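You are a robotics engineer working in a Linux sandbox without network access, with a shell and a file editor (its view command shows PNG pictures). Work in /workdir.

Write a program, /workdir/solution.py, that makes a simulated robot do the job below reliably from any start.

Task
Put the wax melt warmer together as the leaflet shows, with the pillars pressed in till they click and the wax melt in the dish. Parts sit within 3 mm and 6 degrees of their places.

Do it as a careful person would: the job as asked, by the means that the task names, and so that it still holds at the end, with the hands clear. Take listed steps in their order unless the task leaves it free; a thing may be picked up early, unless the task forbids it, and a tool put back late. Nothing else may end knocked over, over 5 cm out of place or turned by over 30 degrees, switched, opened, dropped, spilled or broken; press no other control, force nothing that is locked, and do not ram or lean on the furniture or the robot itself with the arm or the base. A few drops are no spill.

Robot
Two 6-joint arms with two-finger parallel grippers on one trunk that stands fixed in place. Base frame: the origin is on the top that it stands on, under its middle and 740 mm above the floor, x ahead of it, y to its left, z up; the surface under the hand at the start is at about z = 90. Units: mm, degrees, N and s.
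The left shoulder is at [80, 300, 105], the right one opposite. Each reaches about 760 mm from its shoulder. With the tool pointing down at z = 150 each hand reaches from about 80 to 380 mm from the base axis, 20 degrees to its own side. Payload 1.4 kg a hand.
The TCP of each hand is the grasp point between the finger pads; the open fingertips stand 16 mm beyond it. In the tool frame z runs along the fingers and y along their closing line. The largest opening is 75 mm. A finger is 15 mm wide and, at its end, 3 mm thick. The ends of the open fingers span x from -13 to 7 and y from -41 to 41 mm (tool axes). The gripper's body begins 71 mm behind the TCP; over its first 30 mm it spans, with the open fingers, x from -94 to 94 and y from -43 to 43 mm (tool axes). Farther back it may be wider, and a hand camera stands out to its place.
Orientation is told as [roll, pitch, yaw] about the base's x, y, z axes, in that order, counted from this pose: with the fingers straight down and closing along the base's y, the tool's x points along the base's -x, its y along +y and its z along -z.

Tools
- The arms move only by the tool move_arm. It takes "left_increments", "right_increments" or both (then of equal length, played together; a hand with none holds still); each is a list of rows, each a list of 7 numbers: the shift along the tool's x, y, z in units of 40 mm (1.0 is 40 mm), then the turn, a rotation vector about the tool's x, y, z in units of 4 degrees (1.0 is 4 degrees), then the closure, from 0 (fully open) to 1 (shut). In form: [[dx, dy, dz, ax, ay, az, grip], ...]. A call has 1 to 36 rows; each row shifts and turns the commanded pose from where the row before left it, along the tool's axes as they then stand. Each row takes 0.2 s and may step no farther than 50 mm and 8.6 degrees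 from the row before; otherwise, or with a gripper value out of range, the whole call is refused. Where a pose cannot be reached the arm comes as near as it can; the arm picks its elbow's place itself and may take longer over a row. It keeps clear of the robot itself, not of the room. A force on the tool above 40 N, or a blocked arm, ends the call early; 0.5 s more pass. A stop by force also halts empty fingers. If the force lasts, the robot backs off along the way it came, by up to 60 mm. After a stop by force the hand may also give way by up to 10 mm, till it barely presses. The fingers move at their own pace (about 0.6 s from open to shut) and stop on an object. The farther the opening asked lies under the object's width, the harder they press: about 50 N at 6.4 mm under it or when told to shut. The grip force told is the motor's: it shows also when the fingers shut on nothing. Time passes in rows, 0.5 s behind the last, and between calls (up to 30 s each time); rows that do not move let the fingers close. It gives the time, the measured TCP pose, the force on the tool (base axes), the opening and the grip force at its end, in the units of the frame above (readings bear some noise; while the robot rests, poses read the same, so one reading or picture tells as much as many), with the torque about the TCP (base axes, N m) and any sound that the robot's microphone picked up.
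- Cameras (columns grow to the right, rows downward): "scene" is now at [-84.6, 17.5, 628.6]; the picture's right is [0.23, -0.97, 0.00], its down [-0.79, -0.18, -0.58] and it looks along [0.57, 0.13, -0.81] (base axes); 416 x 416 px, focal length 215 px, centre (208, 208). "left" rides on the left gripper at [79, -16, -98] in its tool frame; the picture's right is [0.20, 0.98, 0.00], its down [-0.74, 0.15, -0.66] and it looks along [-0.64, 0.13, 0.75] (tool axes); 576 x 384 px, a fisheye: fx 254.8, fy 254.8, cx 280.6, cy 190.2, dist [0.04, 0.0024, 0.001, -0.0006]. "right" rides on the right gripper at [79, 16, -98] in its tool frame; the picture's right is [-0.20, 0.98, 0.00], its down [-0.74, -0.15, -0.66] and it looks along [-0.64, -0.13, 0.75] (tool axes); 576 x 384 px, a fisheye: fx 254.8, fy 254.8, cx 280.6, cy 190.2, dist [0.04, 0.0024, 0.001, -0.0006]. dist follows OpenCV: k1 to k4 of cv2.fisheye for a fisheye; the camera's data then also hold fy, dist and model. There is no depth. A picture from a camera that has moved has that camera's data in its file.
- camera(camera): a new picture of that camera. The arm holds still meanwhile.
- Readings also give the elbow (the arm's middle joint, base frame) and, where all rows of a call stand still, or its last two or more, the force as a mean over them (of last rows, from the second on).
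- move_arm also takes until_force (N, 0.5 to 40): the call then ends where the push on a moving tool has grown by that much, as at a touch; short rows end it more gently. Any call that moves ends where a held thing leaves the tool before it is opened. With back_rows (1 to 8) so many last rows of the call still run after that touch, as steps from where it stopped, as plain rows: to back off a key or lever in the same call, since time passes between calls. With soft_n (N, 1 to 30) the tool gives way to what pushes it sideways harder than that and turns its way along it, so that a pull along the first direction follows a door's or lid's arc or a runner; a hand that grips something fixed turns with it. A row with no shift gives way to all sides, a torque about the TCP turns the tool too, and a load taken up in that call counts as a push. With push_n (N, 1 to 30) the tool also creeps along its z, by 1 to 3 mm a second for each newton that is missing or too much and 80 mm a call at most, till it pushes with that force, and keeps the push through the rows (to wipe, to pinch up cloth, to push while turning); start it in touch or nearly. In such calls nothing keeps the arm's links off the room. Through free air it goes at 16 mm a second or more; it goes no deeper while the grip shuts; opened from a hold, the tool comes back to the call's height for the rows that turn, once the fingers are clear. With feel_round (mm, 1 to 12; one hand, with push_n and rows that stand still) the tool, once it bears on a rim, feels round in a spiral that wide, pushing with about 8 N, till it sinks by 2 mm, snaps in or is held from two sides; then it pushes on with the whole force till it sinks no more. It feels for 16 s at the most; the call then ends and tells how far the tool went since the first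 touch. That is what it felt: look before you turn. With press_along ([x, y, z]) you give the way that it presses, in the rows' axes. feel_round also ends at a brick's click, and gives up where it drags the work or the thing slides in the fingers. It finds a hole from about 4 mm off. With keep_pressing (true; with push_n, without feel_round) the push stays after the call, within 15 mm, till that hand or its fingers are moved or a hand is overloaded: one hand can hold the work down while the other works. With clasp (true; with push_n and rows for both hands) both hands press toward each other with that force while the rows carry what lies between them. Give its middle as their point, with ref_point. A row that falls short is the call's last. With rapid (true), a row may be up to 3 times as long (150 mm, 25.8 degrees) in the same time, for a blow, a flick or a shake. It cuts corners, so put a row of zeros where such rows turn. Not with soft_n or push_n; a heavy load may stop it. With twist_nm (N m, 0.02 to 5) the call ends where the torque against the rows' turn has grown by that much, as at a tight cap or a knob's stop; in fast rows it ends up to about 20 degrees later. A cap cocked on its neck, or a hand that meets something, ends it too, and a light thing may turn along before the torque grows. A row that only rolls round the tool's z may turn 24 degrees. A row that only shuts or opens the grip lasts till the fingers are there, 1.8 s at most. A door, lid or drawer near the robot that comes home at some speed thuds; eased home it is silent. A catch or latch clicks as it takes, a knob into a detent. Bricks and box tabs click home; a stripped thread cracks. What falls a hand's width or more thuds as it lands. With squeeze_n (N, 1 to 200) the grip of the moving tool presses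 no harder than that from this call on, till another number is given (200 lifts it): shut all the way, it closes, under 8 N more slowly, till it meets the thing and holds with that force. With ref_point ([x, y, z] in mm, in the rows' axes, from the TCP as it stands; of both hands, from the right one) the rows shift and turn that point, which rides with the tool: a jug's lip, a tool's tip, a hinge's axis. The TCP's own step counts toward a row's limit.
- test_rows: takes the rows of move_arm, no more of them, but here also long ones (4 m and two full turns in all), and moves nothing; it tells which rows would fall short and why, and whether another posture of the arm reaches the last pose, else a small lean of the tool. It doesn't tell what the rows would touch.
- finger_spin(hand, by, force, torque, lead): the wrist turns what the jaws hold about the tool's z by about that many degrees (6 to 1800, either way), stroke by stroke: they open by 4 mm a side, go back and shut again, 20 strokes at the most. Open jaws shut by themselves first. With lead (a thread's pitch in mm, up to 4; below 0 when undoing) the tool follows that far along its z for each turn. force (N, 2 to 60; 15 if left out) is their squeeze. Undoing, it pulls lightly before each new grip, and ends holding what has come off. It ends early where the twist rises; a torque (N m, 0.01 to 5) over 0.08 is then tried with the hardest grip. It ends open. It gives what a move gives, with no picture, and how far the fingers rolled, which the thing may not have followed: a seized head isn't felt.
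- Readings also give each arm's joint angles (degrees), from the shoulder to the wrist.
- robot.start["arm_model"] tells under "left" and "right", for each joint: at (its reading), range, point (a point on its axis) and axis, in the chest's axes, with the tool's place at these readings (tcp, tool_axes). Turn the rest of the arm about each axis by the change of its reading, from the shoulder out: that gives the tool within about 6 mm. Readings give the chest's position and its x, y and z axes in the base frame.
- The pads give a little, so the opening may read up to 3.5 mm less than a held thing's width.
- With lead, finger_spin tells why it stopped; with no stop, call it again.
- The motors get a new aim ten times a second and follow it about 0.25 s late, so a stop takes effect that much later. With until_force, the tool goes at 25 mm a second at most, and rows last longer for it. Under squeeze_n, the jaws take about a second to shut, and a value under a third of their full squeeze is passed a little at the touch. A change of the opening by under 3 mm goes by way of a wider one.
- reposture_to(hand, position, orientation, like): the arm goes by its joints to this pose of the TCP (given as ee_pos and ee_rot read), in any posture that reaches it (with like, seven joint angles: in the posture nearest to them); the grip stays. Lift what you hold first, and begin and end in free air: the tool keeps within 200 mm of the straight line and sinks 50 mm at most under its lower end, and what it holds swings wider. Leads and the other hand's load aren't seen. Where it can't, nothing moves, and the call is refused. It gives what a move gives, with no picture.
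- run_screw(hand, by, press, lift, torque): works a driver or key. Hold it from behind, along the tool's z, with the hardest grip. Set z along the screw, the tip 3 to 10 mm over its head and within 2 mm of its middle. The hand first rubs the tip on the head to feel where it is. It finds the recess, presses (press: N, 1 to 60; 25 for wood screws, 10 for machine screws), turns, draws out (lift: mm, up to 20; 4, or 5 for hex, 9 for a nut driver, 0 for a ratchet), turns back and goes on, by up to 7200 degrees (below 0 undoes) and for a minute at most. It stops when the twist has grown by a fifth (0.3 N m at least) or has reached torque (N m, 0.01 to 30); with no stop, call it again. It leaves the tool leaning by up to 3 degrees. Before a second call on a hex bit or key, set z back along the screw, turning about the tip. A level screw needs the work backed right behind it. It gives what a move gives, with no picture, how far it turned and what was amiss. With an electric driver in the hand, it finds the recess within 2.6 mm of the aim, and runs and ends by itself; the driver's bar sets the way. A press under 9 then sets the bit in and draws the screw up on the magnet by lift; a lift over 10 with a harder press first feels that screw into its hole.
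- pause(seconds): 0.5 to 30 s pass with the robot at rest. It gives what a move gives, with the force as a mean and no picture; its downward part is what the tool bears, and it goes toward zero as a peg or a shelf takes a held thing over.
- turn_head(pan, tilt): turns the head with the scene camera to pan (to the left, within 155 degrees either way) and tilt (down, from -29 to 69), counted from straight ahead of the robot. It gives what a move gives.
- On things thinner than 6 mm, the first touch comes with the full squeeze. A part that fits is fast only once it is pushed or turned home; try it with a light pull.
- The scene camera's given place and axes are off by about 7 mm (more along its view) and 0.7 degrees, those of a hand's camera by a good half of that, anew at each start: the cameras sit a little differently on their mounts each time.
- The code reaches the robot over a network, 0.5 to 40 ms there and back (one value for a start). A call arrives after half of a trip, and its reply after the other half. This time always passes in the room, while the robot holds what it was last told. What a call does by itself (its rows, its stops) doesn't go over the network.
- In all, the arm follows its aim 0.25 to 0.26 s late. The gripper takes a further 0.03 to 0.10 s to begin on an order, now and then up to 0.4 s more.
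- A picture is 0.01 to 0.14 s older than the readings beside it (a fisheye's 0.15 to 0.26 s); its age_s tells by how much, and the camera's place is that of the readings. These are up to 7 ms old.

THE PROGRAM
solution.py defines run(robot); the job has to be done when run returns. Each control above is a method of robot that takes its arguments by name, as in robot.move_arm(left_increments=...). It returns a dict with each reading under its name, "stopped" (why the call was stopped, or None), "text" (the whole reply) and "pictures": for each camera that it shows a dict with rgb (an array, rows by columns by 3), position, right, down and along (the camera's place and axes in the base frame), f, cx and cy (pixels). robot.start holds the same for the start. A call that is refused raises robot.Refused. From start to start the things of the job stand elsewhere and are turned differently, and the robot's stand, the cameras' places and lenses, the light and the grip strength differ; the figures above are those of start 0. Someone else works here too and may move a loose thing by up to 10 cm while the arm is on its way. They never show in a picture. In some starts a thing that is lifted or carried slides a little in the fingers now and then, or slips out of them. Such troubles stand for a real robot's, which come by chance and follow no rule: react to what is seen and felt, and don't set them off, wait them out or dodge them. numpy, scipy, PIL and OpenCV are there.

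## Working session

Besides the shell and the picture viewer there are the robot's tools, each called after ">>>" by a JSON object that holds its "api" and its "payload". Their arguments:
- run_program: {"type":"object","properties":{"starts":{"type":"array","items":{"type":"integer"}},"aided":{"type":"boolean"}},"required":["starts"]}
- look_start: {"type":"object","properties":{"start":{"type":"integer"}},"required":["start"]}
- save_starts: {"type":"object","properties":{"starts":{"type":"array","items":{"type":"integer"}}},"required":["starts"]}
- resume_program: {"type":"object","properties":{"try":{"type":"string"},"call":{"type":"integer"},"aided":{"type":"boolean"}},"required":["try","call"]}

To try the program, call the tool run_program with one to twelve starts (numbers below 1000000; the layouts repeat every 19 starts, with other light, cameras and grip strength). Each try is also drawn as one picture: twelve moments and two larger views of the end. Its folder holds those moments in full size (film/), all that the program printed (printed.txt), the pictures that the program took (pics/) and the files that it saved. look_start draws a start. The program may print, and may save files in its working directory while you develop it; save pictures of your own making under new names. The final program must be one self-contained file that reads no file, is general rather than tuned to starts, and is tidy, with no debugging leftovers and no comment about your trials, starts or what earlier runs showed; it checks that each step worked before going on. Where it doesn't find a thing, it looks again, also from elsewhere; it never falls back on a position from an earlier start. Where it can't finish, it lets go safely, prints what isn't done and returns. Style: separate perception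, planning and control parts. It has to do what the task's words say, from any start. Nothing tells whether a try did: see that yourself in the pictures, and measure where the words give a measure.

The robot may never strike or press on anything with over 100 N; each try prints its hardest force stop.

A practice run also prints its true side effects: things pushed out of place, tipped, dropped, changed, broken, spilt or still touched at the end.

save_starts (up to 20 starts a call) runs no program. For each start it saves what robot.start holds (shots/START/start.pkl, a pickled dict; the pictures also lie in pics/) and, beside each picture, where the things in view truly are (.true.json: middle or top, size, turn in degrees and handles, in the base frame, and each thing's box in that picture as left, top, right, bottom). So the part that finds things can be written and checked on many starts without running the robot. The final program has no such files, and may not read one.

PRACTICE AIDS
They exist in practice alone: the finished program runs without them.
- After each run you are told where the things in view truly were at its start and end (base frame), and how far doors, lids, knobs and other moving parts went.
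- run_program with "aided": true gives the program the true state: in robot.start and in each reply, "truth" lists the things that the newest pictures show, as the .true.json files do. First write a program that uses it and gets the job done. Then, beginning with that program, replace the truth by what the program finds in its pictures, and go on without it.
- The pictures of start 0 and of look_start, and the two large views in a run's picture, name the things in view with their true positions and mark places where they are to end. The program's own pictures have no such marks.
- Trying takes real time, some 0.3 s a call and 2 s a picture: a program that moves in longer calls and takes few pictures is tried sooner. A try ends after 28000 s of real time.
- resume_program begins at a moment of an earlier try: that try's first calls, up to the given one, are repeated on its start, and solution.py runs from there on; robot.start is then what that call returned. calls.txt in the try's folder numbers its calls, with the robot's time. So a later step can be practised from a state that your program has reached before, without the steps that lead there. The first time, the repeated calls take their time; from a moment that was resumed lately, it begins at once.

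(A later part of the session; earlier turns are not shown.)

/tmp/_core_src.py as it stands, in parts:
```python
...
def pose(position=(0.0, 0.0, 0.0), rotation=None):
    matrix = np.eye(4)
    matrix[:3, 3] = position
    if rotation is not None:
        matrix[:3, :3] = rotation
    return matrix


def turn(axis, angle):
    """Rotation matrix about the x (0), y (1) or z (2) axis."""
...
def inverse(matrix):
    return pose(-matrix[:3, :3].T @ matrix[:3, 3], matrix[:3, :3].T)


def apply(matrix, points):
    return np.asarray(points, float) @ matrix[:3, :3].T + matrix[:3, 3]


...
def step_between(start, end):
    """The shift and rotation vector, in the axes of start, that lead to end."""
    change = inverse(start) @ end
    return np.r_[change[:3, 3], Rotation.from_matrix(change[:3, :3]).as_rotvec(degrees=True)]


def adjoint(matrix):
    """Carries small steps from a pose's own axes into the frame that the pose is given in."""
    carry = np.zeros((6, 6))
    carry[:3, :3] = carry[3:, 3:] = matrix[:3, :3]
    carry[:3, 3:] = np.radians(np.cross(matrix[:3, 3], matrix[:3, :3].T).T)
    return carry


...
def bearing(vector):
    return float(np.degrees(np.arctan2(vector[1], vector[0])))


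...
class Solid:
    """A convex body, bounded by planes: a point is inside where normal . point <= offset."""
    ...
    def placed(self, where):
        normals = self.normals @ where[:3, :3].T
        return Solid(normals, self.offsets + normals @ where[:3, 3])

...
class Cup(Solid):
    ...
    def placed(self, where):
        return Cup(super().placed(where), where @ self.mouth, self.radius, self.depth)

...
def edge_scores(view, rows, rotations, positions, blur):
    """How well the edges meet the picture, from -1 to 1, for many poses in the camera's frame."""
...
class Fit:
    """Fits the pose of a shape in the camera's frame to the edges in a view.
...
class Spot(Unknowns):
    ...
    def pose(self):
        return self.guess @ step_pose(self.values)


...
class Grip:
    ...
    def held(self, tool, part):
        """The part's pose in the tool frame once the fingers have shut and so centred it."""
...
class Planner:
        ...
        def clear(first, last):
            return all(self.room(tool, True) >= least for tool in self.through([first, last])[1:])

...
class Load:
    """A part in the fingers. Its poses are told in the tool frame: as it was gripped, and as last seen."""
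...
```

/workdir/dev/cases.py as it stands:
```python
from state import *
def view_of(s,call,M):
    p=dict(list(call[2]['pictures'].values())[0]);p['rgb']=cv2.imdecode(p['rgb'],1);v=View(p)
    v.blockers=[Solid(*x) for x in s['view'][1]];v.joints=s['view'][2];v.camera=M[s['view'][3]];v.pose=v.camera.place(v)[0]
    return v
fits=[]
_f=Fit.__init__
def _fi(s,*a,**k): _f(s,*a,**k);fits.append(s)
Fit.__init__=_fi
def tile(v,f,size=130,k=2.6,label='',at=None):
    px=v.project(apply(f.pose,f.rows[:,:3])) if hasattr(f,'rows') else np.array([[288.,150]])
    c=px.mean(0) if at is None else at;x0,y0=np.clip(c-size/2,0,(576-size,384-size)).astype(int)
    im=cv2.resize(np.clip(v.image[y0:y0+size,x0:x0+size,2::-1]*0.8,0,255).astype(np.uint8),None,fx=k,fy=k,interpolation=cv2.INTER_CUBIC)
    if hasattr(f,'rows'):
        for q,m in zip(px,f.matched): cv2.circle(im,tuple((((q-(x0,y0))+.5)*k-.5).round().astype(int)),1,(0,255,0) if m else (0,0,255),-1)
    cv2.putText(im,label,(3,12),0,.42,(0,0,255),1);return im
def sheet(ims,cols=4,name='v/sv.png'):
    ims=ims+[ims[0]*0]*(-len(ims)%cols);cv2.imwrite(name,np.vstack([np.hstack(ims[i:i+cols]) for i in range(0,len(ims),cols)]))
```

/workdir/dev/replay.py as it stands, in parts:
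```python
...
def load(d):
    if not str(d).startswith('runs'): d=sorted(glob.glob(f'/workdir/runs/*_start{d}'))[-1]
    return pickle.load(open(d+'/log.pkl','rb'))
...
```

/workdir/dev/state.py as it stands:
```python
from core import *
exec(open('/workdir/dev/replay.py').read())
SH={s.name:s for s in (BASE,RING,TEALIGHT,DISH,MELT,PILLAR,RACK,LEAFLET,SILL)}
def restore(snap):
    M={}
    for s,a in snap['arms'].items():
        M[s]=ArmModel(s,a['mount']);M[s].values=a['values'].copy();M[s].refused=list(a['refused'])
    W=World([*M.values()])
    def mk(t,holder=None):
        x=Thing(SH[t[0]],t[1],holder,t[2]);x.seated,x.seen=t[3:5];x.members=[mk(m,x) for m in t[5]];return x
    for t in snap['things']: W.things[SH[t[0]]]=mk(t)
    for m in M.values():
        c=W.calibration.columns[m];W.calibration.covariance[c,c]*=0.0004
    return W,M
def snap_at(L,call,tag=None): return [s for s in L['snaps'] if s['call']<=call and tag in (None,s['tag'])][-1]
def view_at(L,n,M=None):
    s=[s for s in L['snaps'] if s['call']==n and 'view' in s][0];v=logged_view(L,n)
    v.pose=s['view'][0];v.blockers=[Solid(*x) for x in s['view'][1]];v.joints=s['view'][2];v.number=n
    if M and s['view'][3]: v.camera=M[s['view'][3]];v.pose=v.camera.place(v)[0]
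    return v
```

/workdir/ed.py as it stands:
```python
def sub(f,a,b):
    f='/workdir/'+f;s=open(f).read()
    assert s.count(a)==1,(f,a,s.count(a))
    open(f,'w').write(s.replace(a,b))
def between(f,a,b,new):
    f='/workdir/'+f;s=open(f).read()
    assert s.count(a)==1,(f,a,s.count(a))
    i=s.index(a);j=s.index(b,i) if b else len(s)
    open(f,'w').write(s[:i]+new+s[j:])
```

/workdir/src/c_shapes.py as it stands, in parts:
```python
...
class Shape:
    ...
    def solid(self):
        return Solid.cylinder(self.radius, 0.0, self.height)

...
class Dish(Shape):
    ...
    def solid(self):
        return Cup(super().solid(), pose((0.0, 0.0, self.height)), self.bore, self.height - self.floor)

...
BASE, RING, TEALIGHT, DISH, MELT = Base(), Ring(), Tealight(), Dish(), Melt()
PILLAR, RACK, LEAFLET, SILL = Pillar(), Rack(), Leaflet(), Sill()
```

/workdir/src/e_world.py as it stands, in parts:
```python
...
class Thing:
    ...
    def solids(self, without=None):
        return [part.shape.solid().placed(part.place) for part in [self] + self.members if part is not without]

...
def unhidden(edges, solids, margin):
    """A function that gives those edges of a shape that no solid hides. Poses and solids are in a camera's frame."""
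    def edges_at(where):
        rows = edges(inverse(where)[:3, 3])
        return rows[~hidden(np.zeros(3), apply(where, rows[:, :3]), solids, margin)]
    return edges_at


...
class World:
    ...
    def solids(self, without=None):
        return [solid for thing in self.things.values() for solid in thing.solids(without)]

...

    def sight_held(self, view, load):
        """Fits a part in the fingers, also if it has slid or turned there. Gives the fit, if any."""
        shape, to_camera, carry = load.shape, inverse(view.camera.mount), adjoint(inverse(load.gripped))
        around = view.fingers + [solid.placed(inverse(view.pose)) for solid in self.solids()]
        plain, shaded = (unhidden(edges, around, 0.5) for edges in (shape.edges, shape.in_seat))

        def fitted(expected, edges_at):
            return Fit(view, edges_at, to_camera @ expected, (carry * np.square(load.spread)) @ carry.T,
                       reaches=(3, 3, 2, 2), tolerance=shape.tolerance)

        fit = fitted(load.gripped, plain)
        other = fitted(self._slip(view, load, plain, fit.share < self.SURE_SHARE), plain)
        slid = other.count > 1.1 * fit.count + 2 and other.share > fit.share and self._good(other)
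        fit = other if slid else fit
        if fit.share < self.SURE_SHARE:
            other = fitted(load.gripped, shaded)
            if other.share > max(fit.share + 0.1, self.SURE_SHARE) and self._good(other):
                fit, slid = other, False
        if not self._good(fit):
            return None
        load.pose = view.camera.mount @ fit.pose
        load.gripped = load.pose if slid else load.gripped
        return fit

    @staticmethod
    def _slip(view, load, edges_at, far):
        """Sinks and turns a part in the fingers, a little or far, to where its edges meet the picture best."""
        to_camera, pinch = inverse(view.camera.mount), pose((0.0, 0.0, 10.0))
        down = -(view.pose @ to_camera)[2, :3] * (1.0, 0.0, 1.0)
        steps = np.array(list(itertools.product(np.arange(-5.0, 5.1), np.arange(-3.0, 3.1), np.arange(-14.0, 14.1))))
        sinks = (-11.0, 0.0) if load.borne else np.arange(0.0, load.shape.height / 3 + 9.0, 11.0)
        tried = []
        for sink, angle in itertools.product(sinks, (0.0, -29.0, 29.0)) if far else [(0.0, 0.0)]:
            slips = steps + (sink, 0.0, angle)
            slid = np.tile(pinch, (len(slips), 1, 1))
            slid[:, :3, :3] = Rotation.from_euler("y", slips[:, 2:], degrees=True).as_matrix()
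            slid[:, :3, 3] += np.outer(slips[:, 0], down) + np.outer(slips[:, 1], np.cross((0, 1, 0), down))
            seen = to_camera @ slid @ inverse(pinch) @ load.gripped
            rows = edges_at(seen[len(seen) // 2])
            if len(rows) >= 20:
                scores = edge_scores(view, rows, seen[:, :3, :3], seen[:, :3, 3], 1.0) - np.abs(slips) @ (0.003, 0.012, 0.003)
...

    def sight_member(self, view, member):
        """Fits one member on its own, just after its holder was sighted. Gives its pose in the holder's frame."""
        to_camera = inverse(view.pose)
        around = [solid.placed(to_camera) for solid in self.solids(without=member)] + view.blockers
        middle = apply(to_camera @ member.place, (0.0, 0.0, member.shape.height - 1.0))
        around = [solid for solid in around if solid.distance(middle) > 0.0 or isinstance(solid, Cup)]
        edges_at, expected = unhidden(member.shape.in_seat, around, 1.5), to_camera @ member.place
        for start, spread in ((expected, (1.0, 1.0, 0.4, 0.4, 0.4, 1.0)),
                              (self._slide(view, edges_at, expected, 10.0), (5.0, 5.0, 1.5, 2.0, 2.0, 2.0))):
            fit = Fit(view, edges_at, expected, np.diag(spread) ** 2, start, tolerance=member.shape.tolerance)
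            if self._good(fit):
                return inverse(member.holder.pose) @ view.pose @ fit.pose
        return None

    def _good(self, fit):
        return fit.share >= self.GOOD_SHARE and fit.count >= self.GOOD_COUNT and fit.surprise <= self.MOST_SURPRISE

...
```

```bash
cd /workdir; export OMP_NUM_THREADS=1; cat > t39.py <<'E'
"""replay held fits"""
import sys,re,time;sys.path.insert(0,'dev')
from cases import *
part=int(sys.argv[1]);R=[];t0=time.time()
H=pickle.load(open('dev/held.pkl','rb'))
H=[x for k,x in enumerate(H) if not x[0].startswith('022') and (k%5==0 or 'BAD' in x[2] or 'SLIP' in x[2])][part::2]
for d,n,l,s,call,h in H:
    W,M=restore(s);v=view_of(s,call,M);v.pose=h[5];v.fingers=[Solid(*x) for x in h[6]];v.camera=SimpleNamespace(mount=h[3])
    ld=Load(SH[h[1]],h[4],0);fits.clear();r=W.sight_held(v,ld)
    old=h[3]@h[2];o=step_between(old,ld.pose) if r else np.zeros(6)
    eye=apply(inverse(v.pose@h[2]),v.pose[:3,3]);
    R.append(dict(d=d,n=n,shape=h[1],old=l[:60],ok=r is not None,share=r.share if r else fits[0].share,slid=ld.gripped is not h[4],o=o,toward=(turn(2,-bearing(eye))@o[:3]),tile=tile(v,r or fits[0],170,2.0,f'{d} {n} {(r or fits[0]).share:.2f}'),shaded=r is fits[-1] and len(fits)>2))
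pickle.dump(R,open(f'/tmp/held{part}.pkl','wb'));print(len(R),time.time()-t0)
E
cat > t40.py <<'E'
import sys;sys.path.insert(0,'dev')
from cases import *
R=sorted(sum((pickle.load(open(f'/tmp/held{k}.pkl','rb')) for k in (0,1)),[]),key=lambda r:(r['d'],r['n']))
for sh in (TEALIGHT,PILLAR,RING,DISH,MELT):
    S=[r for r in R if r['shape']==sh.name];G=[r for r in S if r['ok'] and 'BAD' not in r['old']]
    print(sh.name,len(S),'bad',sum(not r['ok'] for r in S),'oldbad',sum('BAD' in r['old'] for r in S),'shaded',sum(r['shaded'] for r in S),'slid',sum(r['slid'] for r in S),'share',np.percentile([r['share'] for r in S],[10,50]),'toward',np.median([r['toward'] for r in G],0),np.median([r['toward'] for r in S if r['shaded']] or [0],0))
big=[r for r in R if np.linalg.norm(r['o'][:3])>2.2 or np.linalg.norm(r['o'][3:])>3 or not r['ok']]
for r in big: print(r['d'],r['n'],r['old'][5:],'->',r['ok'],f"{r['share']:.2f}",'slid'*r['slid'],'shaded'*r['shaded'],r['o'].round(1))
if len(sys.argv)>1: sheet([r['tile'] for r in R if f"{r['d'][9:]}:{r['n']}" in sys.argv[1].split(',')])
E
python3 t39.py 0 & python3 t39.py 1; wait; python3 t40.py
```

```text
182 48.92622971534729
182 53.578428745269775
tealight 37 bad 0 oldbad 4 shaded 5 slid 1 share [0.8 0.9] toward [-0.  0.  0.] [ 0.31 -0.34  0.31]
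brass pillar 133 bad 5 oldbad 18 shaded 0 slid 41 share [0.7  0.83] toward [0. 0. 0.] 0.0
dish ring 43 bad 0 oldbad 0 shaded 0 slid 3 share [0.7  0.82] toward [ 0. -0. -0.] 0.0
melt dish 45 bad 1 oldbad 1 shaded 0 slid 5 share [0.72 0.81] toward [-0.  0.  0.] 0.0
wax melt 106 bad 20 oldbad 61 shaded 46 slid 4 share [0.41 0.83] toward [-0.48  0.04  0.46] [-1.71  0.16  0.65]
023_start232 364 wax melt  BAD sh 0.41 n 16 sur 0.3 [-0.45 -0.03 -0.24   -> False 0.38   [0. 0. 0. 0. 0. 0.]
023_start233 378 wax melt  BAD sh 0.61 n 22 sur 1.3 [-0.  0.  0.  0.  0. -> False 0.50   [0. 0. 0. 0. 0. 0.]
023_start233 381 wax melt  BAD sh 0.37 n 14 sur 1.4 [-0.  0.  0.  0.  0. -> False 0.32   [0. 0. 0. 0. 0. 0.]
023_start233 445 wax melt  ok  sh 0.75 n 36 sur 2.3 [-0.32  0.15 -1.01 - -> True 0.85 slid  [-0.6  0.1  1.6  0.   4.4 -0. ]
023_start235 159 brass pillar SLIP ok  sh 0.68 n 52 sur 1.2 [ 6.69  0.15 -> True 0.87 slid  [ -0.5   0.3 -10.2  -0.6  -0.9   0. ]
023_start237 105 brass pillar  BAD sh 0.55 n 42 sur 1.6 [ 0. -0.  0.  0. -> False 0.49   [0. 0. 0. 0. 0. 0.]
023_start237 252 melt dish  BAD sh 0.55 n 55 sur 2.9 [ 0. -0.  0.  0.  0 -> False 0.54   [0. 0. 0. 0. 0. 0.]
023_start237 401 wax melt  BAD sh 0.52 n 25 sur 1.7 [ 0.45  0.3   0.3  - -> False 0.53   [0. 0. 0. 0. 0. 0.]
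023_start237 405 wax melt  BAD sh 0.44 n 15 sur 0.8 [ 0.45  0.3   0.3  - -> False 0.55   [0. 0. 0. 0. 0. 0.]
023_start238 441 melt dish SLIP ok  sh 0.86 n 19 sur 0.6 [-0.23 -0.1  -2 -> True 0.80 slid  [ -3.6  -1.7  -1.7   3.2 -10.4   0. ]
023_start238 614 wax melt  BAD sh 0.00 n 0 sur 0.0 [ 0.51  0.09  0.45 -0 -> True 0.78  shaded [-0.8  1.3  2.2  1.1  1.6 -0.2]
023_start238 617 wax melt  BAD sh 0.45 n 10 sur 1.4 [ 0.51  0.09  0.45 - -> True 0.78  shaded [-0.8  1.3  2.2  1.2  1.8 -0.2]
023_start238 622 wax melt  BAD sh 0.47 n 8 sur 1.6 [ 0.51  0.09  0.45 -0 -> False 0.40   [0. 0. 0. 0. 0. 0.]
023_start238 626 wax melt  BAD sh 0.64 n 25 sur 3.5 [ 0.51  0.09  0.45 - -> True 0.85  shaded [-0.5  0.9  2.3  0.7  1.1 -0.1]
023_start238 632 wax melt  BAD sh 0.59 n 23 sur 3.1 [ 0.41  0.11  0.38 - -> True 0.85  shaded [-0.7  1.2  2.1  1.2  1.6 -0.2]
023_start238 635 wax melt  BAD sh 0.00 n 0 sur 0.0 [ 0.41  0.11  0.38 -0 -> True 0.78  shaded [-0.8  1.3  2.3  1.1  1.5 -0.2]
023_start238 639 wax melt  BAD sh 0.50 n 8 sur 1.5 [ 0.41  0.11  0.38 -0 -> True 0.79  shaded [-0.8  0.8  2.   0.8  0.9  0. ]
024_start101 370 wax melt  BAD sh 0.57 n 27 sur 1.0 [ 0.72 -0.23  0.45   -> True 0.85  shaded [ 1.5 -1.4  0.8 -1.2 -1.3 -0. ]
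024_start101 390 wax melt  BAD sh 0.35 n 16 sur 1.2 [ 0.43  0.02 -0.91   -> False 0.26   [0. 0. 0. 0. 0. 0.]
024_start101 397 wax melt  BAD sh 0.53 n 25 sur 1.4 [ 0.74 -0.17  0.45   -> True 0.87  shaded [ 1.6 -1.6  0.8 -1.5 -1.4 -0. ]
024_start101 408 wax melt  BAD sh 0.40 n 17 sur 0.9 [ 0.44 -0.01 -0.88   -> False 0.26   [0. 0. 0. 0. 0. 0.]
024_start101 415 wax melt  BAD sh 0.57 n 27 sur 1.3 [ 0.71 -0.17  0.54   -> True 0.90  shaded [ 1.5 -1.5  0.9 -1.3 -1.3 -0. ]
024_start101 418 wax melt  BAD sh 0.55 n 26 sur 1.2 [ 0.71 -0.17  0.54   -> True 0.87  shaded [ 1.5 -1.5  0.9 -1.3 -1.3 -0. ]
024_start101 432 wax melt  BAD sh 0.46 n 19 sur 2.2 [-0.04 -0.01 -0.92   -> False 0.19   [0. 0. 0. 0. 0. 0.]
024_start240 246 wax melt  BAD sh 0.40 n 17 sur 2.1 [ 0.35  0.21 -0.17 - -> False 0.41   [0. 0. 0. 0. 0. 0.]
024_start244 105 brass pillar SLIP ok  sh 0.60 n 50 sur 2.1 [ 3.81  0.2  -> True 0.91 slid  [ -1.5   3.8 -11.    2.9   1.2  -0. ]
024_start244 237 wax melt  BAD sh 0.21 n 10 sur 1.0 [-0.34  0.27 -0.89 - -> True 0.82  shaded [-2.1  0.9  0.5  0.6  1.2  0. ]
024_start244 241 wax melt  BAD sh 0.17 n 8 sur 0.5 [-0.34  0.27 -0.89 -0 -> False 0.18   [0. 0. 0. 0. 0. 0.]
024_start245 236 wax melt  ok  sh 0.91 n 43 sur 4.8 [-1.59 -0.31 -1.69   -> True 0.91 slid  [ 1.2  0.8  1.9  0.5 -0.8  0. ]
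024_start245 239 wax melt SLIP ok  sh 0.55 n 21 sur 0.9 [ 0.39 -0.11 -2. -> False 0.22   [0. 0. 0. 0. 0. 0.]
024_start245 242 wax melt  BAD sh 0.48 n 21 sur 0.8 [ 0.39 -0.11 -2.73   -> False 0.47   [0. 0. 0. 0. 0. 0.]
024_start245 247 wax melt  BAD sh 0.51 n 19 sur 0.7 [ 0.39 -0.11 -2.73   -> False 0.47   [0. 0. 0. 0. 0. 0.]
024_start246 101 brass pillar  BAD sh 0.53 n 40 sur 2.2 [-0.  0. -0.  0. -> True 0.57 slid  [  0.1  -0.4 -15.8   0.1   0.8   0. ]
024_start246 104 brass pillar SLIP ok  sh 0.70 n 53 sur 2.5 [ 0.99  0.53 -> True 0.86 slid  [ -7.7   0.9 -10.8   0.8   5.6  -0. ]
025_start249 228 wax melt  BAD sh 0.35 n 17 sur 0.9 [-0.83  0.22 -0.89 - -> False 0.14   [0. 0. 0. 0. 0. 0.]
025_start249 232 wax melt  BAD sh 0.21 n 10 sur 1.4 [-0.83  0.22 -0.89 - -> False 0.21   [0. 0. 0. 0. 0. 0.]
025_start250 285 wax melt  ok  sh 0.67 n 28 sur 3.1 [ 1.66  0.22  0.43 - -> True 0.84  shaded [-1.8  1.3  1.2  0.7  0.7  0. ]
025_start251 72 brass pillar  BAD sh 0.54 n 45 sur 3.8 [-0.21  0.11  1. -> True 0.61 slid  [ 18.3  -6.5 -13.8  -4.9 -15.9  -0.1]
025_start251 75 brass pillar  BAD sh 0.54 n 43 sur 3.0 [-0.21  0.11  1. -> True 0.81 slid  [-33.9   8.1 -14.9   6.1  26.3   0.1]
025_start251 78 brass pillar SLIP ok  sh 0.58 n 45 sur 2.5 [  3.99  -0. -> True 0.76 slid  [  4.2  -0.5 -12.2  -0.5  -4.1  -0.1]
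025_start251 81 brass pillar  BAD sh 0.58 n 19 sur 1.9 [  3.99  -0.13   -> True 0.64 slid  [ 18.   -4.3 -10.9  -3.  -13.   -0.1]
025_start251 93 brass pillar  BAD sh 0.65 n 28 sur 0.6 [  3.64  -0.46   -> False 0.43   [0. 0. 0. 0. 0. 0.]
025_start251 96 brass pillar  BAD sh 0.63 n 27 sur 0.7 [  3.64  -0.46   -> False 0.32   [0. 0. 0. 0. 0. 0.]
025_start251 101 brass pillar  BAD sh 0.48 n 15 sur 0.3 [  3.64  -0.46   -> True 0.85 slid  [ 38.   -9.3   5.8  -6.5 -25.9  -0.1]
025_start251 105 brass pillar  BAD sh 0.42 n 16 sur 1.5 [  3.64  -0.46   -> False 0.18   [0. 0. 0. 0. 0. 0.]
025_start251 108 brass pillar  BAD sh 0.46 n 17 sur 1.2 [  3.64  -0.46   -> False 0.18   [0. 0. 0. 0. 0. 0.]
025_start251 113 brass pillar  BAD sh 0.39 n 13 sur 0.9 [  3.64  -0.46   -> True 0.83 slid  [ 48.9 -13.2  13.6  -9.4 -34.8  -0.3]
025_start251 117 brass pillar  BAD sh 0.32 n 13 sur 0.9 [  3.64  -0.46   -> True 0.76 slid  [ 48.3 -12.9  12.5  -9.  -33.8  -0.1]
025_start251 120 brass pillar  BAD sh 0.41 n 12 sur 1.4 [  3.64  -0.46   -> True 0.76 slid  [ 48.6 -13.   12.7  -9.1 -34.   -0.1]
025_start251 123 brass pillar  BAD sh 0.43 n 12 sur 2.5 [  3.64  -0.46   -> True 0.76 slid  [ 48.5 -12.8  12.6  -8.9 -33.9  -0.1]
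025_start251 127 brass pillar  BAD sh 0.58 n 14 sur 0.7 [  3.64  -0.46   -> True 0.76 slid  [ 48.6 -12.6  12.6  -8.8 -34.   -0.1]
025_start251 131 brass pillar  BAD sh 0.37 n 11 sur 0.7 [  3.64  -0.46   -> True 0.76 slid  [ 48.5 -12.9  12.6  -9.  -34.   -0.1]
025_start251 135 brass pillar  BAD sh 0.55 n 12 sur 0.7 [  3.64  -0.46   -> True 0.71 slid  [ 48.5 -12.8  12.5  -8.9 -33.9  -0.1]
025_start251 139 brass pillar  BAD sh 0.59 n 13 sur 0.7 [  3.64  -0.46   -> True 0.79 slid  [ 48.7 -13.   12.7  -9.  -34.1  -0.1]
025_start253 347 wax melt  BAD sh 0.60 n 27 sur 1.1 [ 0.29  0.04  0.26   -> True 0.92  shaded [ 1.4 -1.6  0.8 -1.3 -1.2 -0. ]
025_start258 236 wax melt  BAD sh 0.40 n 17 sur 1.2 [ 0.15  0.2   0.07 - -> False 0.44   [0. 0. 0. 0. 0. 0.]
025_start258 241 wax melt  BAD sh 0.53 n 20 sur 0.8 [ 0.15  0.2   0.07 - -> False 0.49   [0. 0. 0. 0. 0. 0.]
025_start259 126 brass pillar SLIP ok  sh 0.80 n 68 sur 1.4 [ 4.17  0.3  -> True 0.83 slid  [  3.5  -2.9 -10.7  -2.   -2.4  -0. ]
025_start259 241 wax melt  BAD sh 0.45 n 19 sur 1.3 [-0.15  0.23 -0.41 - -> False 0.17   [0. 0. 0. 0. 0. 0.]
025_start259 245 wax melt  BAD sh 0.42 n 14 sur 0.9 [-0.15  0.23 -0.41 - -> False 0.47   [0. 0. 0. 0. 0. 0.]
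```

```bash
cd /workdir; export OMP_NUM_THREADS=1; rm -f v/sv.png; python3 t40.py 251:72,251:75,251:78,251:93,246:101,237:105,237:252,238:441,101:370,101:390,249:228,250:285 >/dev/null
```

```text
(no output)
```

View /workdir/v/sv.png

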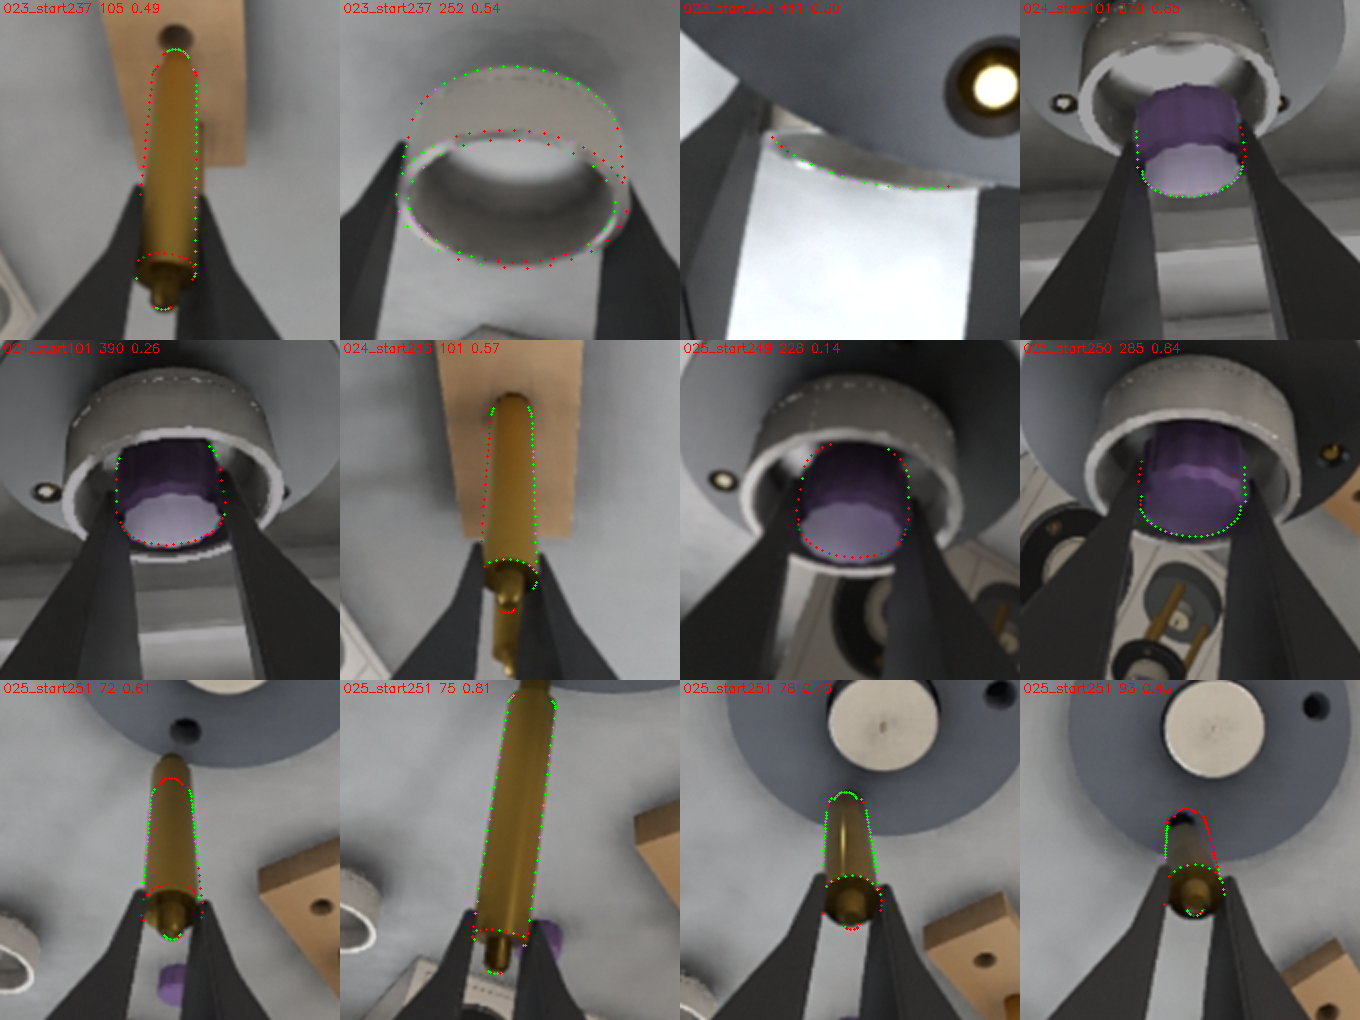

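```bash
cd /workdir; export OMP_NUM_THREADS=1; cat > t41.py <<'E'
import sys,re,time;sys.path.insert(0,'dev')
from cases import *
H=pickle.load(open('dev/held.pkl','rb'))
H=[x for x in H if f"{x[0][9:]}:{x[1]}" in sys.argv[1].split(',')]
pickle.dump(H,open('/tmp/H.pkl','wb'))
E
python3 t41.py 251:72,251:75,251:78,251:93,246:101,237:105,259:126,244:105,235:159
cat > t42.py <<'E'
import sys,re,time;sys.path.insert(0,'dev')
from cases import *
d,n,l,s,call,h=[x for x in pickle.load(open('/tmp/H.pkl','rb')) if f"{x[0][9:]}:{x[1]}"==sys.argv[1]][0]
W,M=restore(s);view=view_of(s,call,M);view.pose=h[5];view.fingers=[Solid(*x) for x in h[6]];view.camera=SimpleNamespace(mount=h[3])
load=Load(SH[h[1]],h[4],0);shape=load.shape
to_camera, pinch = inverse(view.camera.mount), pose((0.0, 0.0, 10.0));carry=adjoint(inverse(load.gripped))
edges_at=unhidden(shape.edges,view.fingers+[solid.placed(inverse(view.pose)) for solid in W.solids()],0.5)
down = -(view.pose @ to_camera)[2, :3] * (1.0, 0.0, 1.0)
steps = np.array(list(itertools.product(np.arange(-5.0, 5.1), np.arange(-3.0, 3.1), np.arange(-14.0, 14.1))))
T=[]
for sink, angle in itertools.product((0,11,22,33), (0.0, -29.0, 29.0)):
    slips = steps + (sink, 0.0, angle)
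    slid = np.tile(pinch, (len(slips), 1, 1))
    slid[:, :3, :3] = Rotation.from_euler("y", slips[:, 2:], degrees=True).as_matrix()
    slid[:, :3, 3] += np.outer(slips[:, 0], down) + np.outer(slips[:, 1], np.cross((0, 1, 0), down))
    seen = to_camera @ slid @ inverse(pinch) @ load.gripped
    rows = edges_at(seen[len(seen) // 2])
    scores = edge_scores(view, rows, seen[:, :3, :3], seen[:, :3, 3], 1.0) - np.abs(slips) @ (0.003, 0.012, 0.003)
    k=scores.argmax();f=Fit(view, edges_at, seen[k], (carry * np.square(load.spread)) @ carry.T,reaches=(3, 3, 2, 2), tolerance=shape.tolerance)
    print(slips[k],len(rows),f'{scores[k]:.2f} share {f.share:.2f} n {f.count} sur {f.surprise:.1f}');T.append(tile(view,f,170,2.0,str(slips[k])))
sheet(T[:8])
E
rm -f v/sv.png; python3 t42.py 246:101; python3 t42.py 251:72
```

```text
[4. 1. 3.] 75 0.43 share 0.53 n 40 sur 2.2
[  4.   2. -15.] 72 0.13 share 0.26 n 21 sur 3.2
[ 5.  0. 15.] 69 0.23 share 0.20 n 15 sur 2.0
[16.  2.  0.] 67 0.43 share 0.57 n 40 sur 1.6
[  8.   3. -15.] 83 0.20 share 0.51 n 43 sur 4.9
[ 6.  0. 15.] 73 0.24 share 0.21 n 16 sur 1.3
[17.  1.  0.] 63 0.40 share 0.54 n 38 sur 1.9
[ 27.   0. -15.] 35 0.01 share 0.32 n 22 sur 2.4
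[24.  0. 15.] 74 0.17 share 0.32 n 21 sur 1.3
[33.  2.  0.] 62 0.28 share 0.45 n 29 sur 1.1
[ 28.   0. -15.] 24 0.07 share 0.46 n 31 sur 4.9
[28. -3. 18.] 64 0.17 share 0.35 n 22 sur 1.8
[ -2.   0. -10.] 79 0.39 share 0.48 n 39 sur 2.3
[  5.   0. -18.] 77 0.30 share 0.56 n 44 sur 3.0
[ 0.  0. 15.] 75 0.14 share 0.24 n 18 sur 3.1
[ 16.   1. -14.] 83 0.41 share 0.63 n 52 sur 3.2
[ 16.   0. -17.] 87 0.50 share 0.61 n 51 sur 3.2
[14.  0. 21.] 77 0.12 share 0.19 n 15 sur 2.2
[ 22.  -3. -10.] 88 0.49 share 0.86 n 73 sur 4.4
[ 18.  -2. -16.] 45 0.35 share 0.63 n 52 sur 3.0
[27.  0. 15.] 78 0.17 share 0.18 n 14 sur 2.1
[ 28.  -3. -14.] 77 0.35 share 0.70 n 54 sur 4.1
[ 33.   0. -16.] 43 0.16 share 0.68 n 54 sur 4.6
[30.  0. 15.] 74 0.26 share 0.31 n 26 sur 2.6
```

View /workdir/v/sv.png

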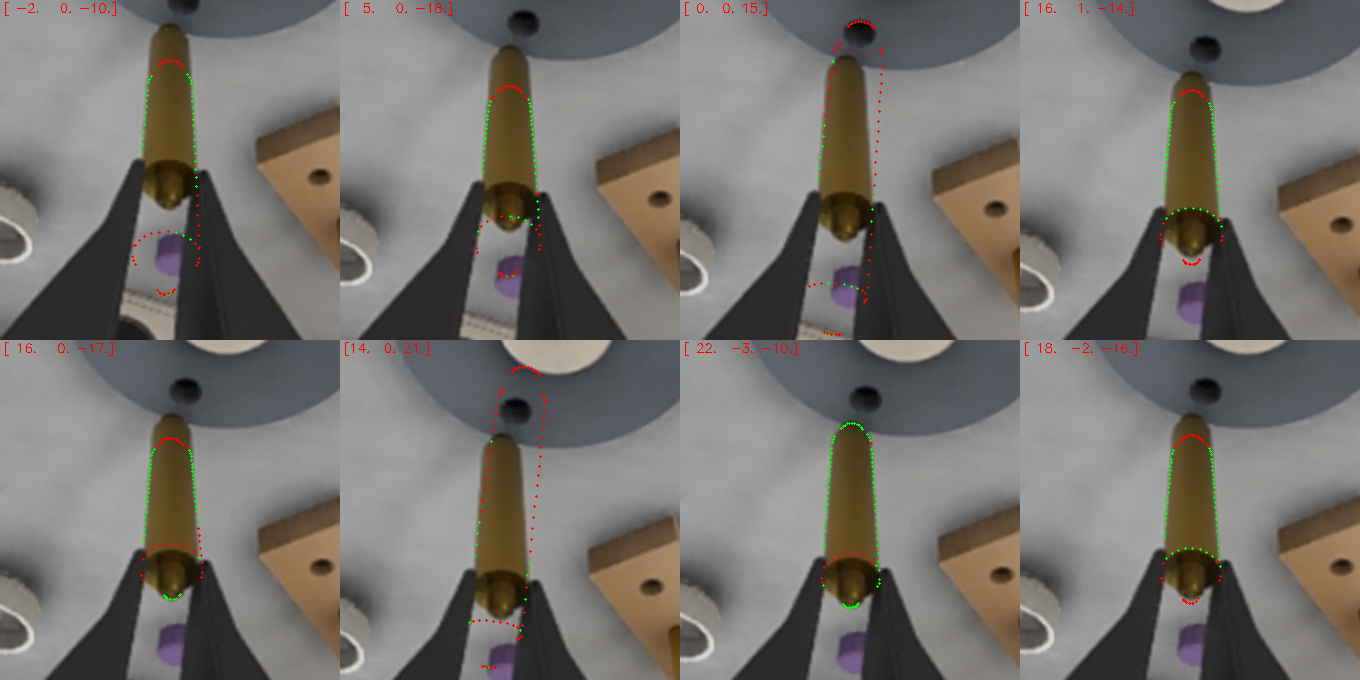

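```bash
cd /workdir; export OMP_NUM_THREADS=1; cat > /tmp/e.py <<'E'
exec(open('/workdir/ed.py').read())
between('src/e_world.py',"    def sight_held(self, view, load):","    def sight_member(",'''    def sight_held(self, view, load):
        """Fits a part in the fingers, also if it has slid or turned there. Gives the fit, if any."""
        shape, to_camera, carry = load.shape, inverse(view.camera.mount), adjoint(inverse(load.gripped))
        around = view.fingers + [solid.placed(inverse(view.pose)) for solid in self.solids()]
        plain, shaded = (unhidden(edges, around, 0.5) for edges in (shape.edges, shape.in_seat))

        def fitted(expected, edges_at, looseness=1.0):
            covariance = (carry * np.square(looseness * np.array(load.spread))) @ carry.T
            return Fit(view, edges_at, expected, covariance, reaches=(3, 3, 2, 2), tolerance=shape.tolerance)

        still = fit = fitted(to_camera @ load.gripped, plain)
        far = fit.share < self.SURE_SHARE
        for guess in self._slips(view, load, plain, far):
            other = fitted(guess, plain, 1.0 + far)
            if other.count > 1.1 * still.count + 2 and other.share > fit.share + 0.03 * far and self._good(other):
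                fit = other
        if fit.share < self.SURE_SHARE:
            other = fitted(to_camera @ load.gripped, shaded)
            if other.share > max(fit.share + 0.1, self.SURE_SHARE) and self._good(other):
                still = fit = other
        if not self._good(fit):
            return None
        load.pose = view.camera.mount @ fit.pose
        load.gripped = load.gripped if fit is still else load.pose
        return fit

    @staticmethod
    def _slips(view, load, edges_at, far):
        """The likeliest poses, in the camera's frame, of a part that sank and turned in the fingers a little or far."""
        to_camera, pinch = inverse(view.camera.mount), pose((0.0, 0.0, 10.0))
        down = -(view.pose @ to_camera)[2, :3] * (1.0, 0.0, 1.0)
        steps = np.array(list(itertools.product(np.arange(-3.0, 3.1), np.arange(-3.0, 3.1), np.arange(-14.0, 14.1))))
        sinks = (-14.0, -7.0, 0.0) if load.borne else np.arange(0.0, load.shape.height / 4 + 8.0, 7.0)
        tried = []
        for sink, angle in itertools.product(sinks, (0.0, -29.0, 29.0)) if far else [(0.0, 0.0)]:
            slips = steps + (sink, 0.0, angle)
            slid = np.tile(pinch, (len(slips), 1, 1))
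            slid[:, :3, :3] = Rotation.from_euler("y", slips[:, 2:], degrees=True).as_matrix()
            slid[:, :3, 3] += np.outer(slips[:, 0], down) + np.outer(slips[:, 1], np.cross((0, 1, 0), down))
            seen = to_camera @ slid @ inverse(pinch) @ load.gripped
            rows = edges_at(seen[len(seen) // 2])
            if len(rows) >= 20:
                scores = edge_scores(view, rows, seen[:, :3, :3], seen[:, :3, 3], 1.0) - np.abs(slips) @ (0.003, 0.012, 0.003)
                tried.append((scores.max(), seen[scores.argmax()]))
        return [where for _, where in sorted(tried, key=lambda trial: -trial[0])[:5]]

''')
E
python3 /tmp/e.py; sed -i "s/shaded=r is fits\[-1\] and len(fits)>2/shaded=r is not None and r is not fits[0] and ld.gripped is h[4]/" t39.py; python3 t39.py 0 & python3 t39.py 1; wait; python3 t40.py | grep -v "wax melt  BAD" | cut -c1-170
```

```text
182 48.92582678794861
182 53.45232272148132
tealight 37 bad 0 oldbad 4 shaded 5 slid 1 share [0.8 0.9] toward [-0.  0.  0.] [ 0.31 -0.34  0.31]
brass pillar 133 bad 2 oldbad 18 shaded 0 slid 50 share [0.76 0.85] toward [-0.  0. -0.] 0.0
dish ring 43 bad 0 oldbad 0 shaded 0 slid 3 share [0.7  0.82] toward [ 0. -0. -0.] 0.0
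melt dish 45 bad 1 oldbad 1 shaded 0 slid 5 share [0.72 0.82] toward [-0.  0.  0.] 0.0
wax melt 106 bad 15 oldbad 61 shaded 46 slid 9 share [0.47 0.83] toward [-0.48  0.04  0.46] [-1.71  0.16  0.65]
023_start232 75 brass pillar  ok  sh 0.74 n 57 sur 2.0 [ 0.29  0.14  1. -> True 0.93 slid  [-2.   0.2 -3.3 -0.1 -1.6 -0. ]
023_start232 124 brass pillar  ok  sh 0.75 n 56 sur 1.2 [-0.6   0.14  0. -> True 0.79 slid  [ -7.3   2.1 -15.2   1.8   5.7   0. ]
023_start233 445 wax melt  ok  sh 0.75 n 36 sur 2.3 [-0.32  0.15 -1.01 - -> True 0.88 slid  [ 0.   0.2  2.2  0.2  5.1 -0. ]
023_start235 94 brass pillar  ok  sh 0.74 n 55 sur 1.6 [-0.52  0.31  0. -> True 0.98 slid  [ 2.7 -0.5 -2.5 -0.8 -4.   0. ]
023_start235 159 brass pillar SLIP ok  sh 0.68 n 52 sur 1.2 [ 6.69  0.15 -> True 1.00 slid  [ -0.6   0.4 -11.5  -1.2  -2.    0. ]
023_start237 105 brass pillar  BAD sh 0.55 n 42 sur 1.6 [ 0. -0.  0.  0. -> True 0.66 slid  [ 14.5  -2.3  -9.6  -1.9 -10.5   0.1]
023_start237 252 melt dish  BAD sh 0.55 n 55 sur 2.9 [ 0. -0.  0.  0.  0 -> False 0.54   [0. 0. 0. 0. 0. 0.]
023_start238 441 melt dish SLIP ok  sh 0.86 n 19 sur 0.6 [-0.23 -0.1  -2 -> True 0.82 slid  [-9.3 -4.8  0.8  1.5 -7.8  0.3]
023_start238 444 melt dish SLIP ok  sh 0.59 n 42 sur 3.7 [-1.92  0.37 -2 -> True 0.83 slid  [ -8.   -4.1   3.4 -10.3  20.1   0.3]
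024_start244 105 brass pillar SLIP ok  sh 0.60 n 50 sur 2.1 [ 3.81  0.2  -> True 0.94 slid  [ -1.8   4.5 -12.6   2.4   0.9  -0. ]
024_start245 239 wax melt SLIP ok  sh 0.55 n 21 sur 0.9 [ 0.39 -0.11 -2. -> True 0.62 slid  [-1.6 -1.   1.7 -6.3  8.2 -0.1]
024_start246 101 brass pillar  BAD sh 0.53 n 40 sur 2.2 [-0.  0. -0.  0. -> True 0.65 slid  [ -1.5  -0.6 -18.6   0.   -0.2   0. ]
024_start246 104 brass pillar SLIP ok  sh 0.70 n 53 sur 2.5 [ 0.99  0.53 -> True 0.96 slid  [ -8.8   1.1 -12.5   1.    5.2  -0. ]
025_start250 285 wax melt  ok  sh 0.67 n 28 sur 3.1 [ 1.66  0.22  0.43 - -> True 0.84  shaded [-1.8  1.3  1.2  0.7  0.7  0. ]
025_start251 72 brass pillar  BAD sh 0.54 n 45 sur 3.8 [-0.21  0.11  1. -> True 0.94 slid  [ 14.1  -6.8 -24.7  -4.1  -7.   -0.1]
025_start251 75 brass pillar  BAD sh 0.54 n 43 sur 3.0 [-0.21  0.11  1. -> True 0.86 slid  [-35.    8.2 -15.    6.2  27.2   0.2]
025_start251 78 brass pillar SLIP ok  sh 0.58 n 45 sur 2.5 [  3.99  -0. -> True 0.85 slid  [  5.6  -0.5 -16.5  -0.4  -3.6  -0. ]
025_start251 81 brass pillar  BAD sh 0.58 n 19 sur 1.9 [  3.99  -0.13   -> True 0.81 slid  [ 18.9  -3.7 -10.5  -2.6 -13.7  -0.1]
025_start251 84 brass pillar SLIP ok  sh 0.78 n 63 sur 2.0 [  4.37  -0. -> True 0.82 slid  [  4.5  -0.2 -13.   -0.2  -1.1  -0.2]
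025_start251 90 brass pillar SLIP ok  sh 0.74 n 57 sur 1.2 [  3.64  -0. -> True 0.84 slid  [ 3.6  0.2 -5.5  0.  -1.2 -0.2]
025_start251 93 brass pillar  BAD sh 0.65 n 28 sur 0.6 [  3.64  -0.46   -> False 0.43   [0. 0. 0. 0. 0. 0.]
025_start251 96 brass pillar  BAD sh 0.63 n 27 sur 0.7 [  3.64  -0.46   -> False 0.32   [0. 0. 0. 0. 0. 0.]
025_start251 101 brass pillar  BAD sh 0.48 n 15 sur 0.3 [  3.64  -0.46   -> True 0.85 slid  [ 38.5  -8.6   5.   -6.1 -26.   -0. ]
025_start251 105 brass pillar  BAD sh 0.42 n 16 sur 1.5 [  3.64  -0.46   -> True 0.79 slid  [ 29.2  -4.4  -1.   -3.5 -19.3  -0.1]
025_start251 108 brass pillar  BAD sh 0.46 n 17 sur 1.2 [  3.64  -0.46   -> True 0.90 slid  [ 29.3  -4.4  -0.4  -3.4 -19.3  -0.1]
025_start251 113 brass pillar  BAD sh 0.39 n 13 sur 0.9 [  3.64  -0.46   -> True 0.86 slid  [ 50.9 -13.5   9.7  -9.5 -35.   -0.5]
025_start251 117 brass pillar  BAD sh 0.32 n 13 sur 0.9 [  3.64  -0.46   -> True 0.83 slid  [ 51.7 -12.7   9.3  -9.  -35.2  -0.3]
025_start251 120 brass pillar  BAD sh 0.41 n 12 sur 1.4 [  3.64  -0.46   -> True 0.91 slid  [ 50.8 -13.8   9.2  -9.6 -34.7  -0.5]
025_start251 123 brass pillar  BAD sh 0.43 n 12 sur 2.5 [  3.64  -0.46   -> True 0.91 slid  [ 51.3 -13.7   9.6  -9.5 -35.   -0.4]
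025_start251 127 brass pillar  BAD sh 0.58 n 14 sur 0.7 [  3.64  -0.46   -> True 0.88 slid  [ 51.4 -13.7   9.6  -9.5 -35.1  -0.4]
025_start251 131 brass pillar  BAD sh 0.37 n 11 sur 0.7 [  3.64  -0.46   -> True 0.91 slid  [ 51.  -14.1   9.4  -9.8 -34.8  -0.5]
025_start251 135 brass pillar  BAD sh 0.55 n 12 sur 0.7 [  3.64  -0.46   -> True 0.88 slid  [ 51.2 -13.9   9.5  -9.6 -34.9  -0.5]
025_start251 139 brass pillar  BAD sh 0.59 n 13 sur 0.7 [  3.64  -0.46   -> True 0.94 slid  [ 50.8 -13.6   9.3  -9.5 -34.7  -0.4]
025_start254 70 brass pillar  ok  sh 0.61 n 49 sur 1.7 [-0.31  0.15  0. -> True 0.86 slid  [-2.3  0.  -3.7 -0.2 -2.  -0. ]
025_start256 179 brass pillar  ok  sh 0.62 n 43 sur 2.1 [-0.36  0.09 -0. -> True 0.74 slid  [ 0.4 -0.1 -2.6  0.1  0.1 -0.2]
025_start256 192 brass pillar SLIP ok  sh 0.79 n 48 sur 1.9 [ 2.28 -0.33 -> True 0.85 slid  [-0.3  0.4 -4.   0.8  1.8 -0.3]
025_start256 385 wax melt SLIP ok  sh 0.74 n 34 sur 2.2 [ 0.83  0.35 -1. -> True 0.77 slid  [-0.5  0.1  1.9  0.5 12.3  0.1]
025_start258 103 brass pillar  ok  sh 0.69 n 56 sur 1.5 [-0.73  0.09 -0. -> True 0.80 slid  [  0.8   7.4 -12.8   6.   -0.7   0. ]
025_start259 69 brass pillar  ok  sh 0.68 n 52 sur 1.4 [-0.3   0.28  0. -> True 0.83 slid  [  7.9  -8.6 -11.7  -6.4  -5.8   0.1]
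025_start259 126 brass pillar SLIP ok  sh 0.80 n 68 sur 1.4 [ 4.17  0.3  -> True 0.95 slid  [ -0.3   0.1 -13.6   2.3   3.    0. ]
```

```bash
cd /workdir; export OMP_NUM_THREADS=1; rm -f v/sv.png; python3 t40.py 232:124,258:103,259:69,237:105,232:75,235:94,254:70,256:179,238:444,245:239,256:385,233:445 >/dev/null
```

```text
(no output)
```

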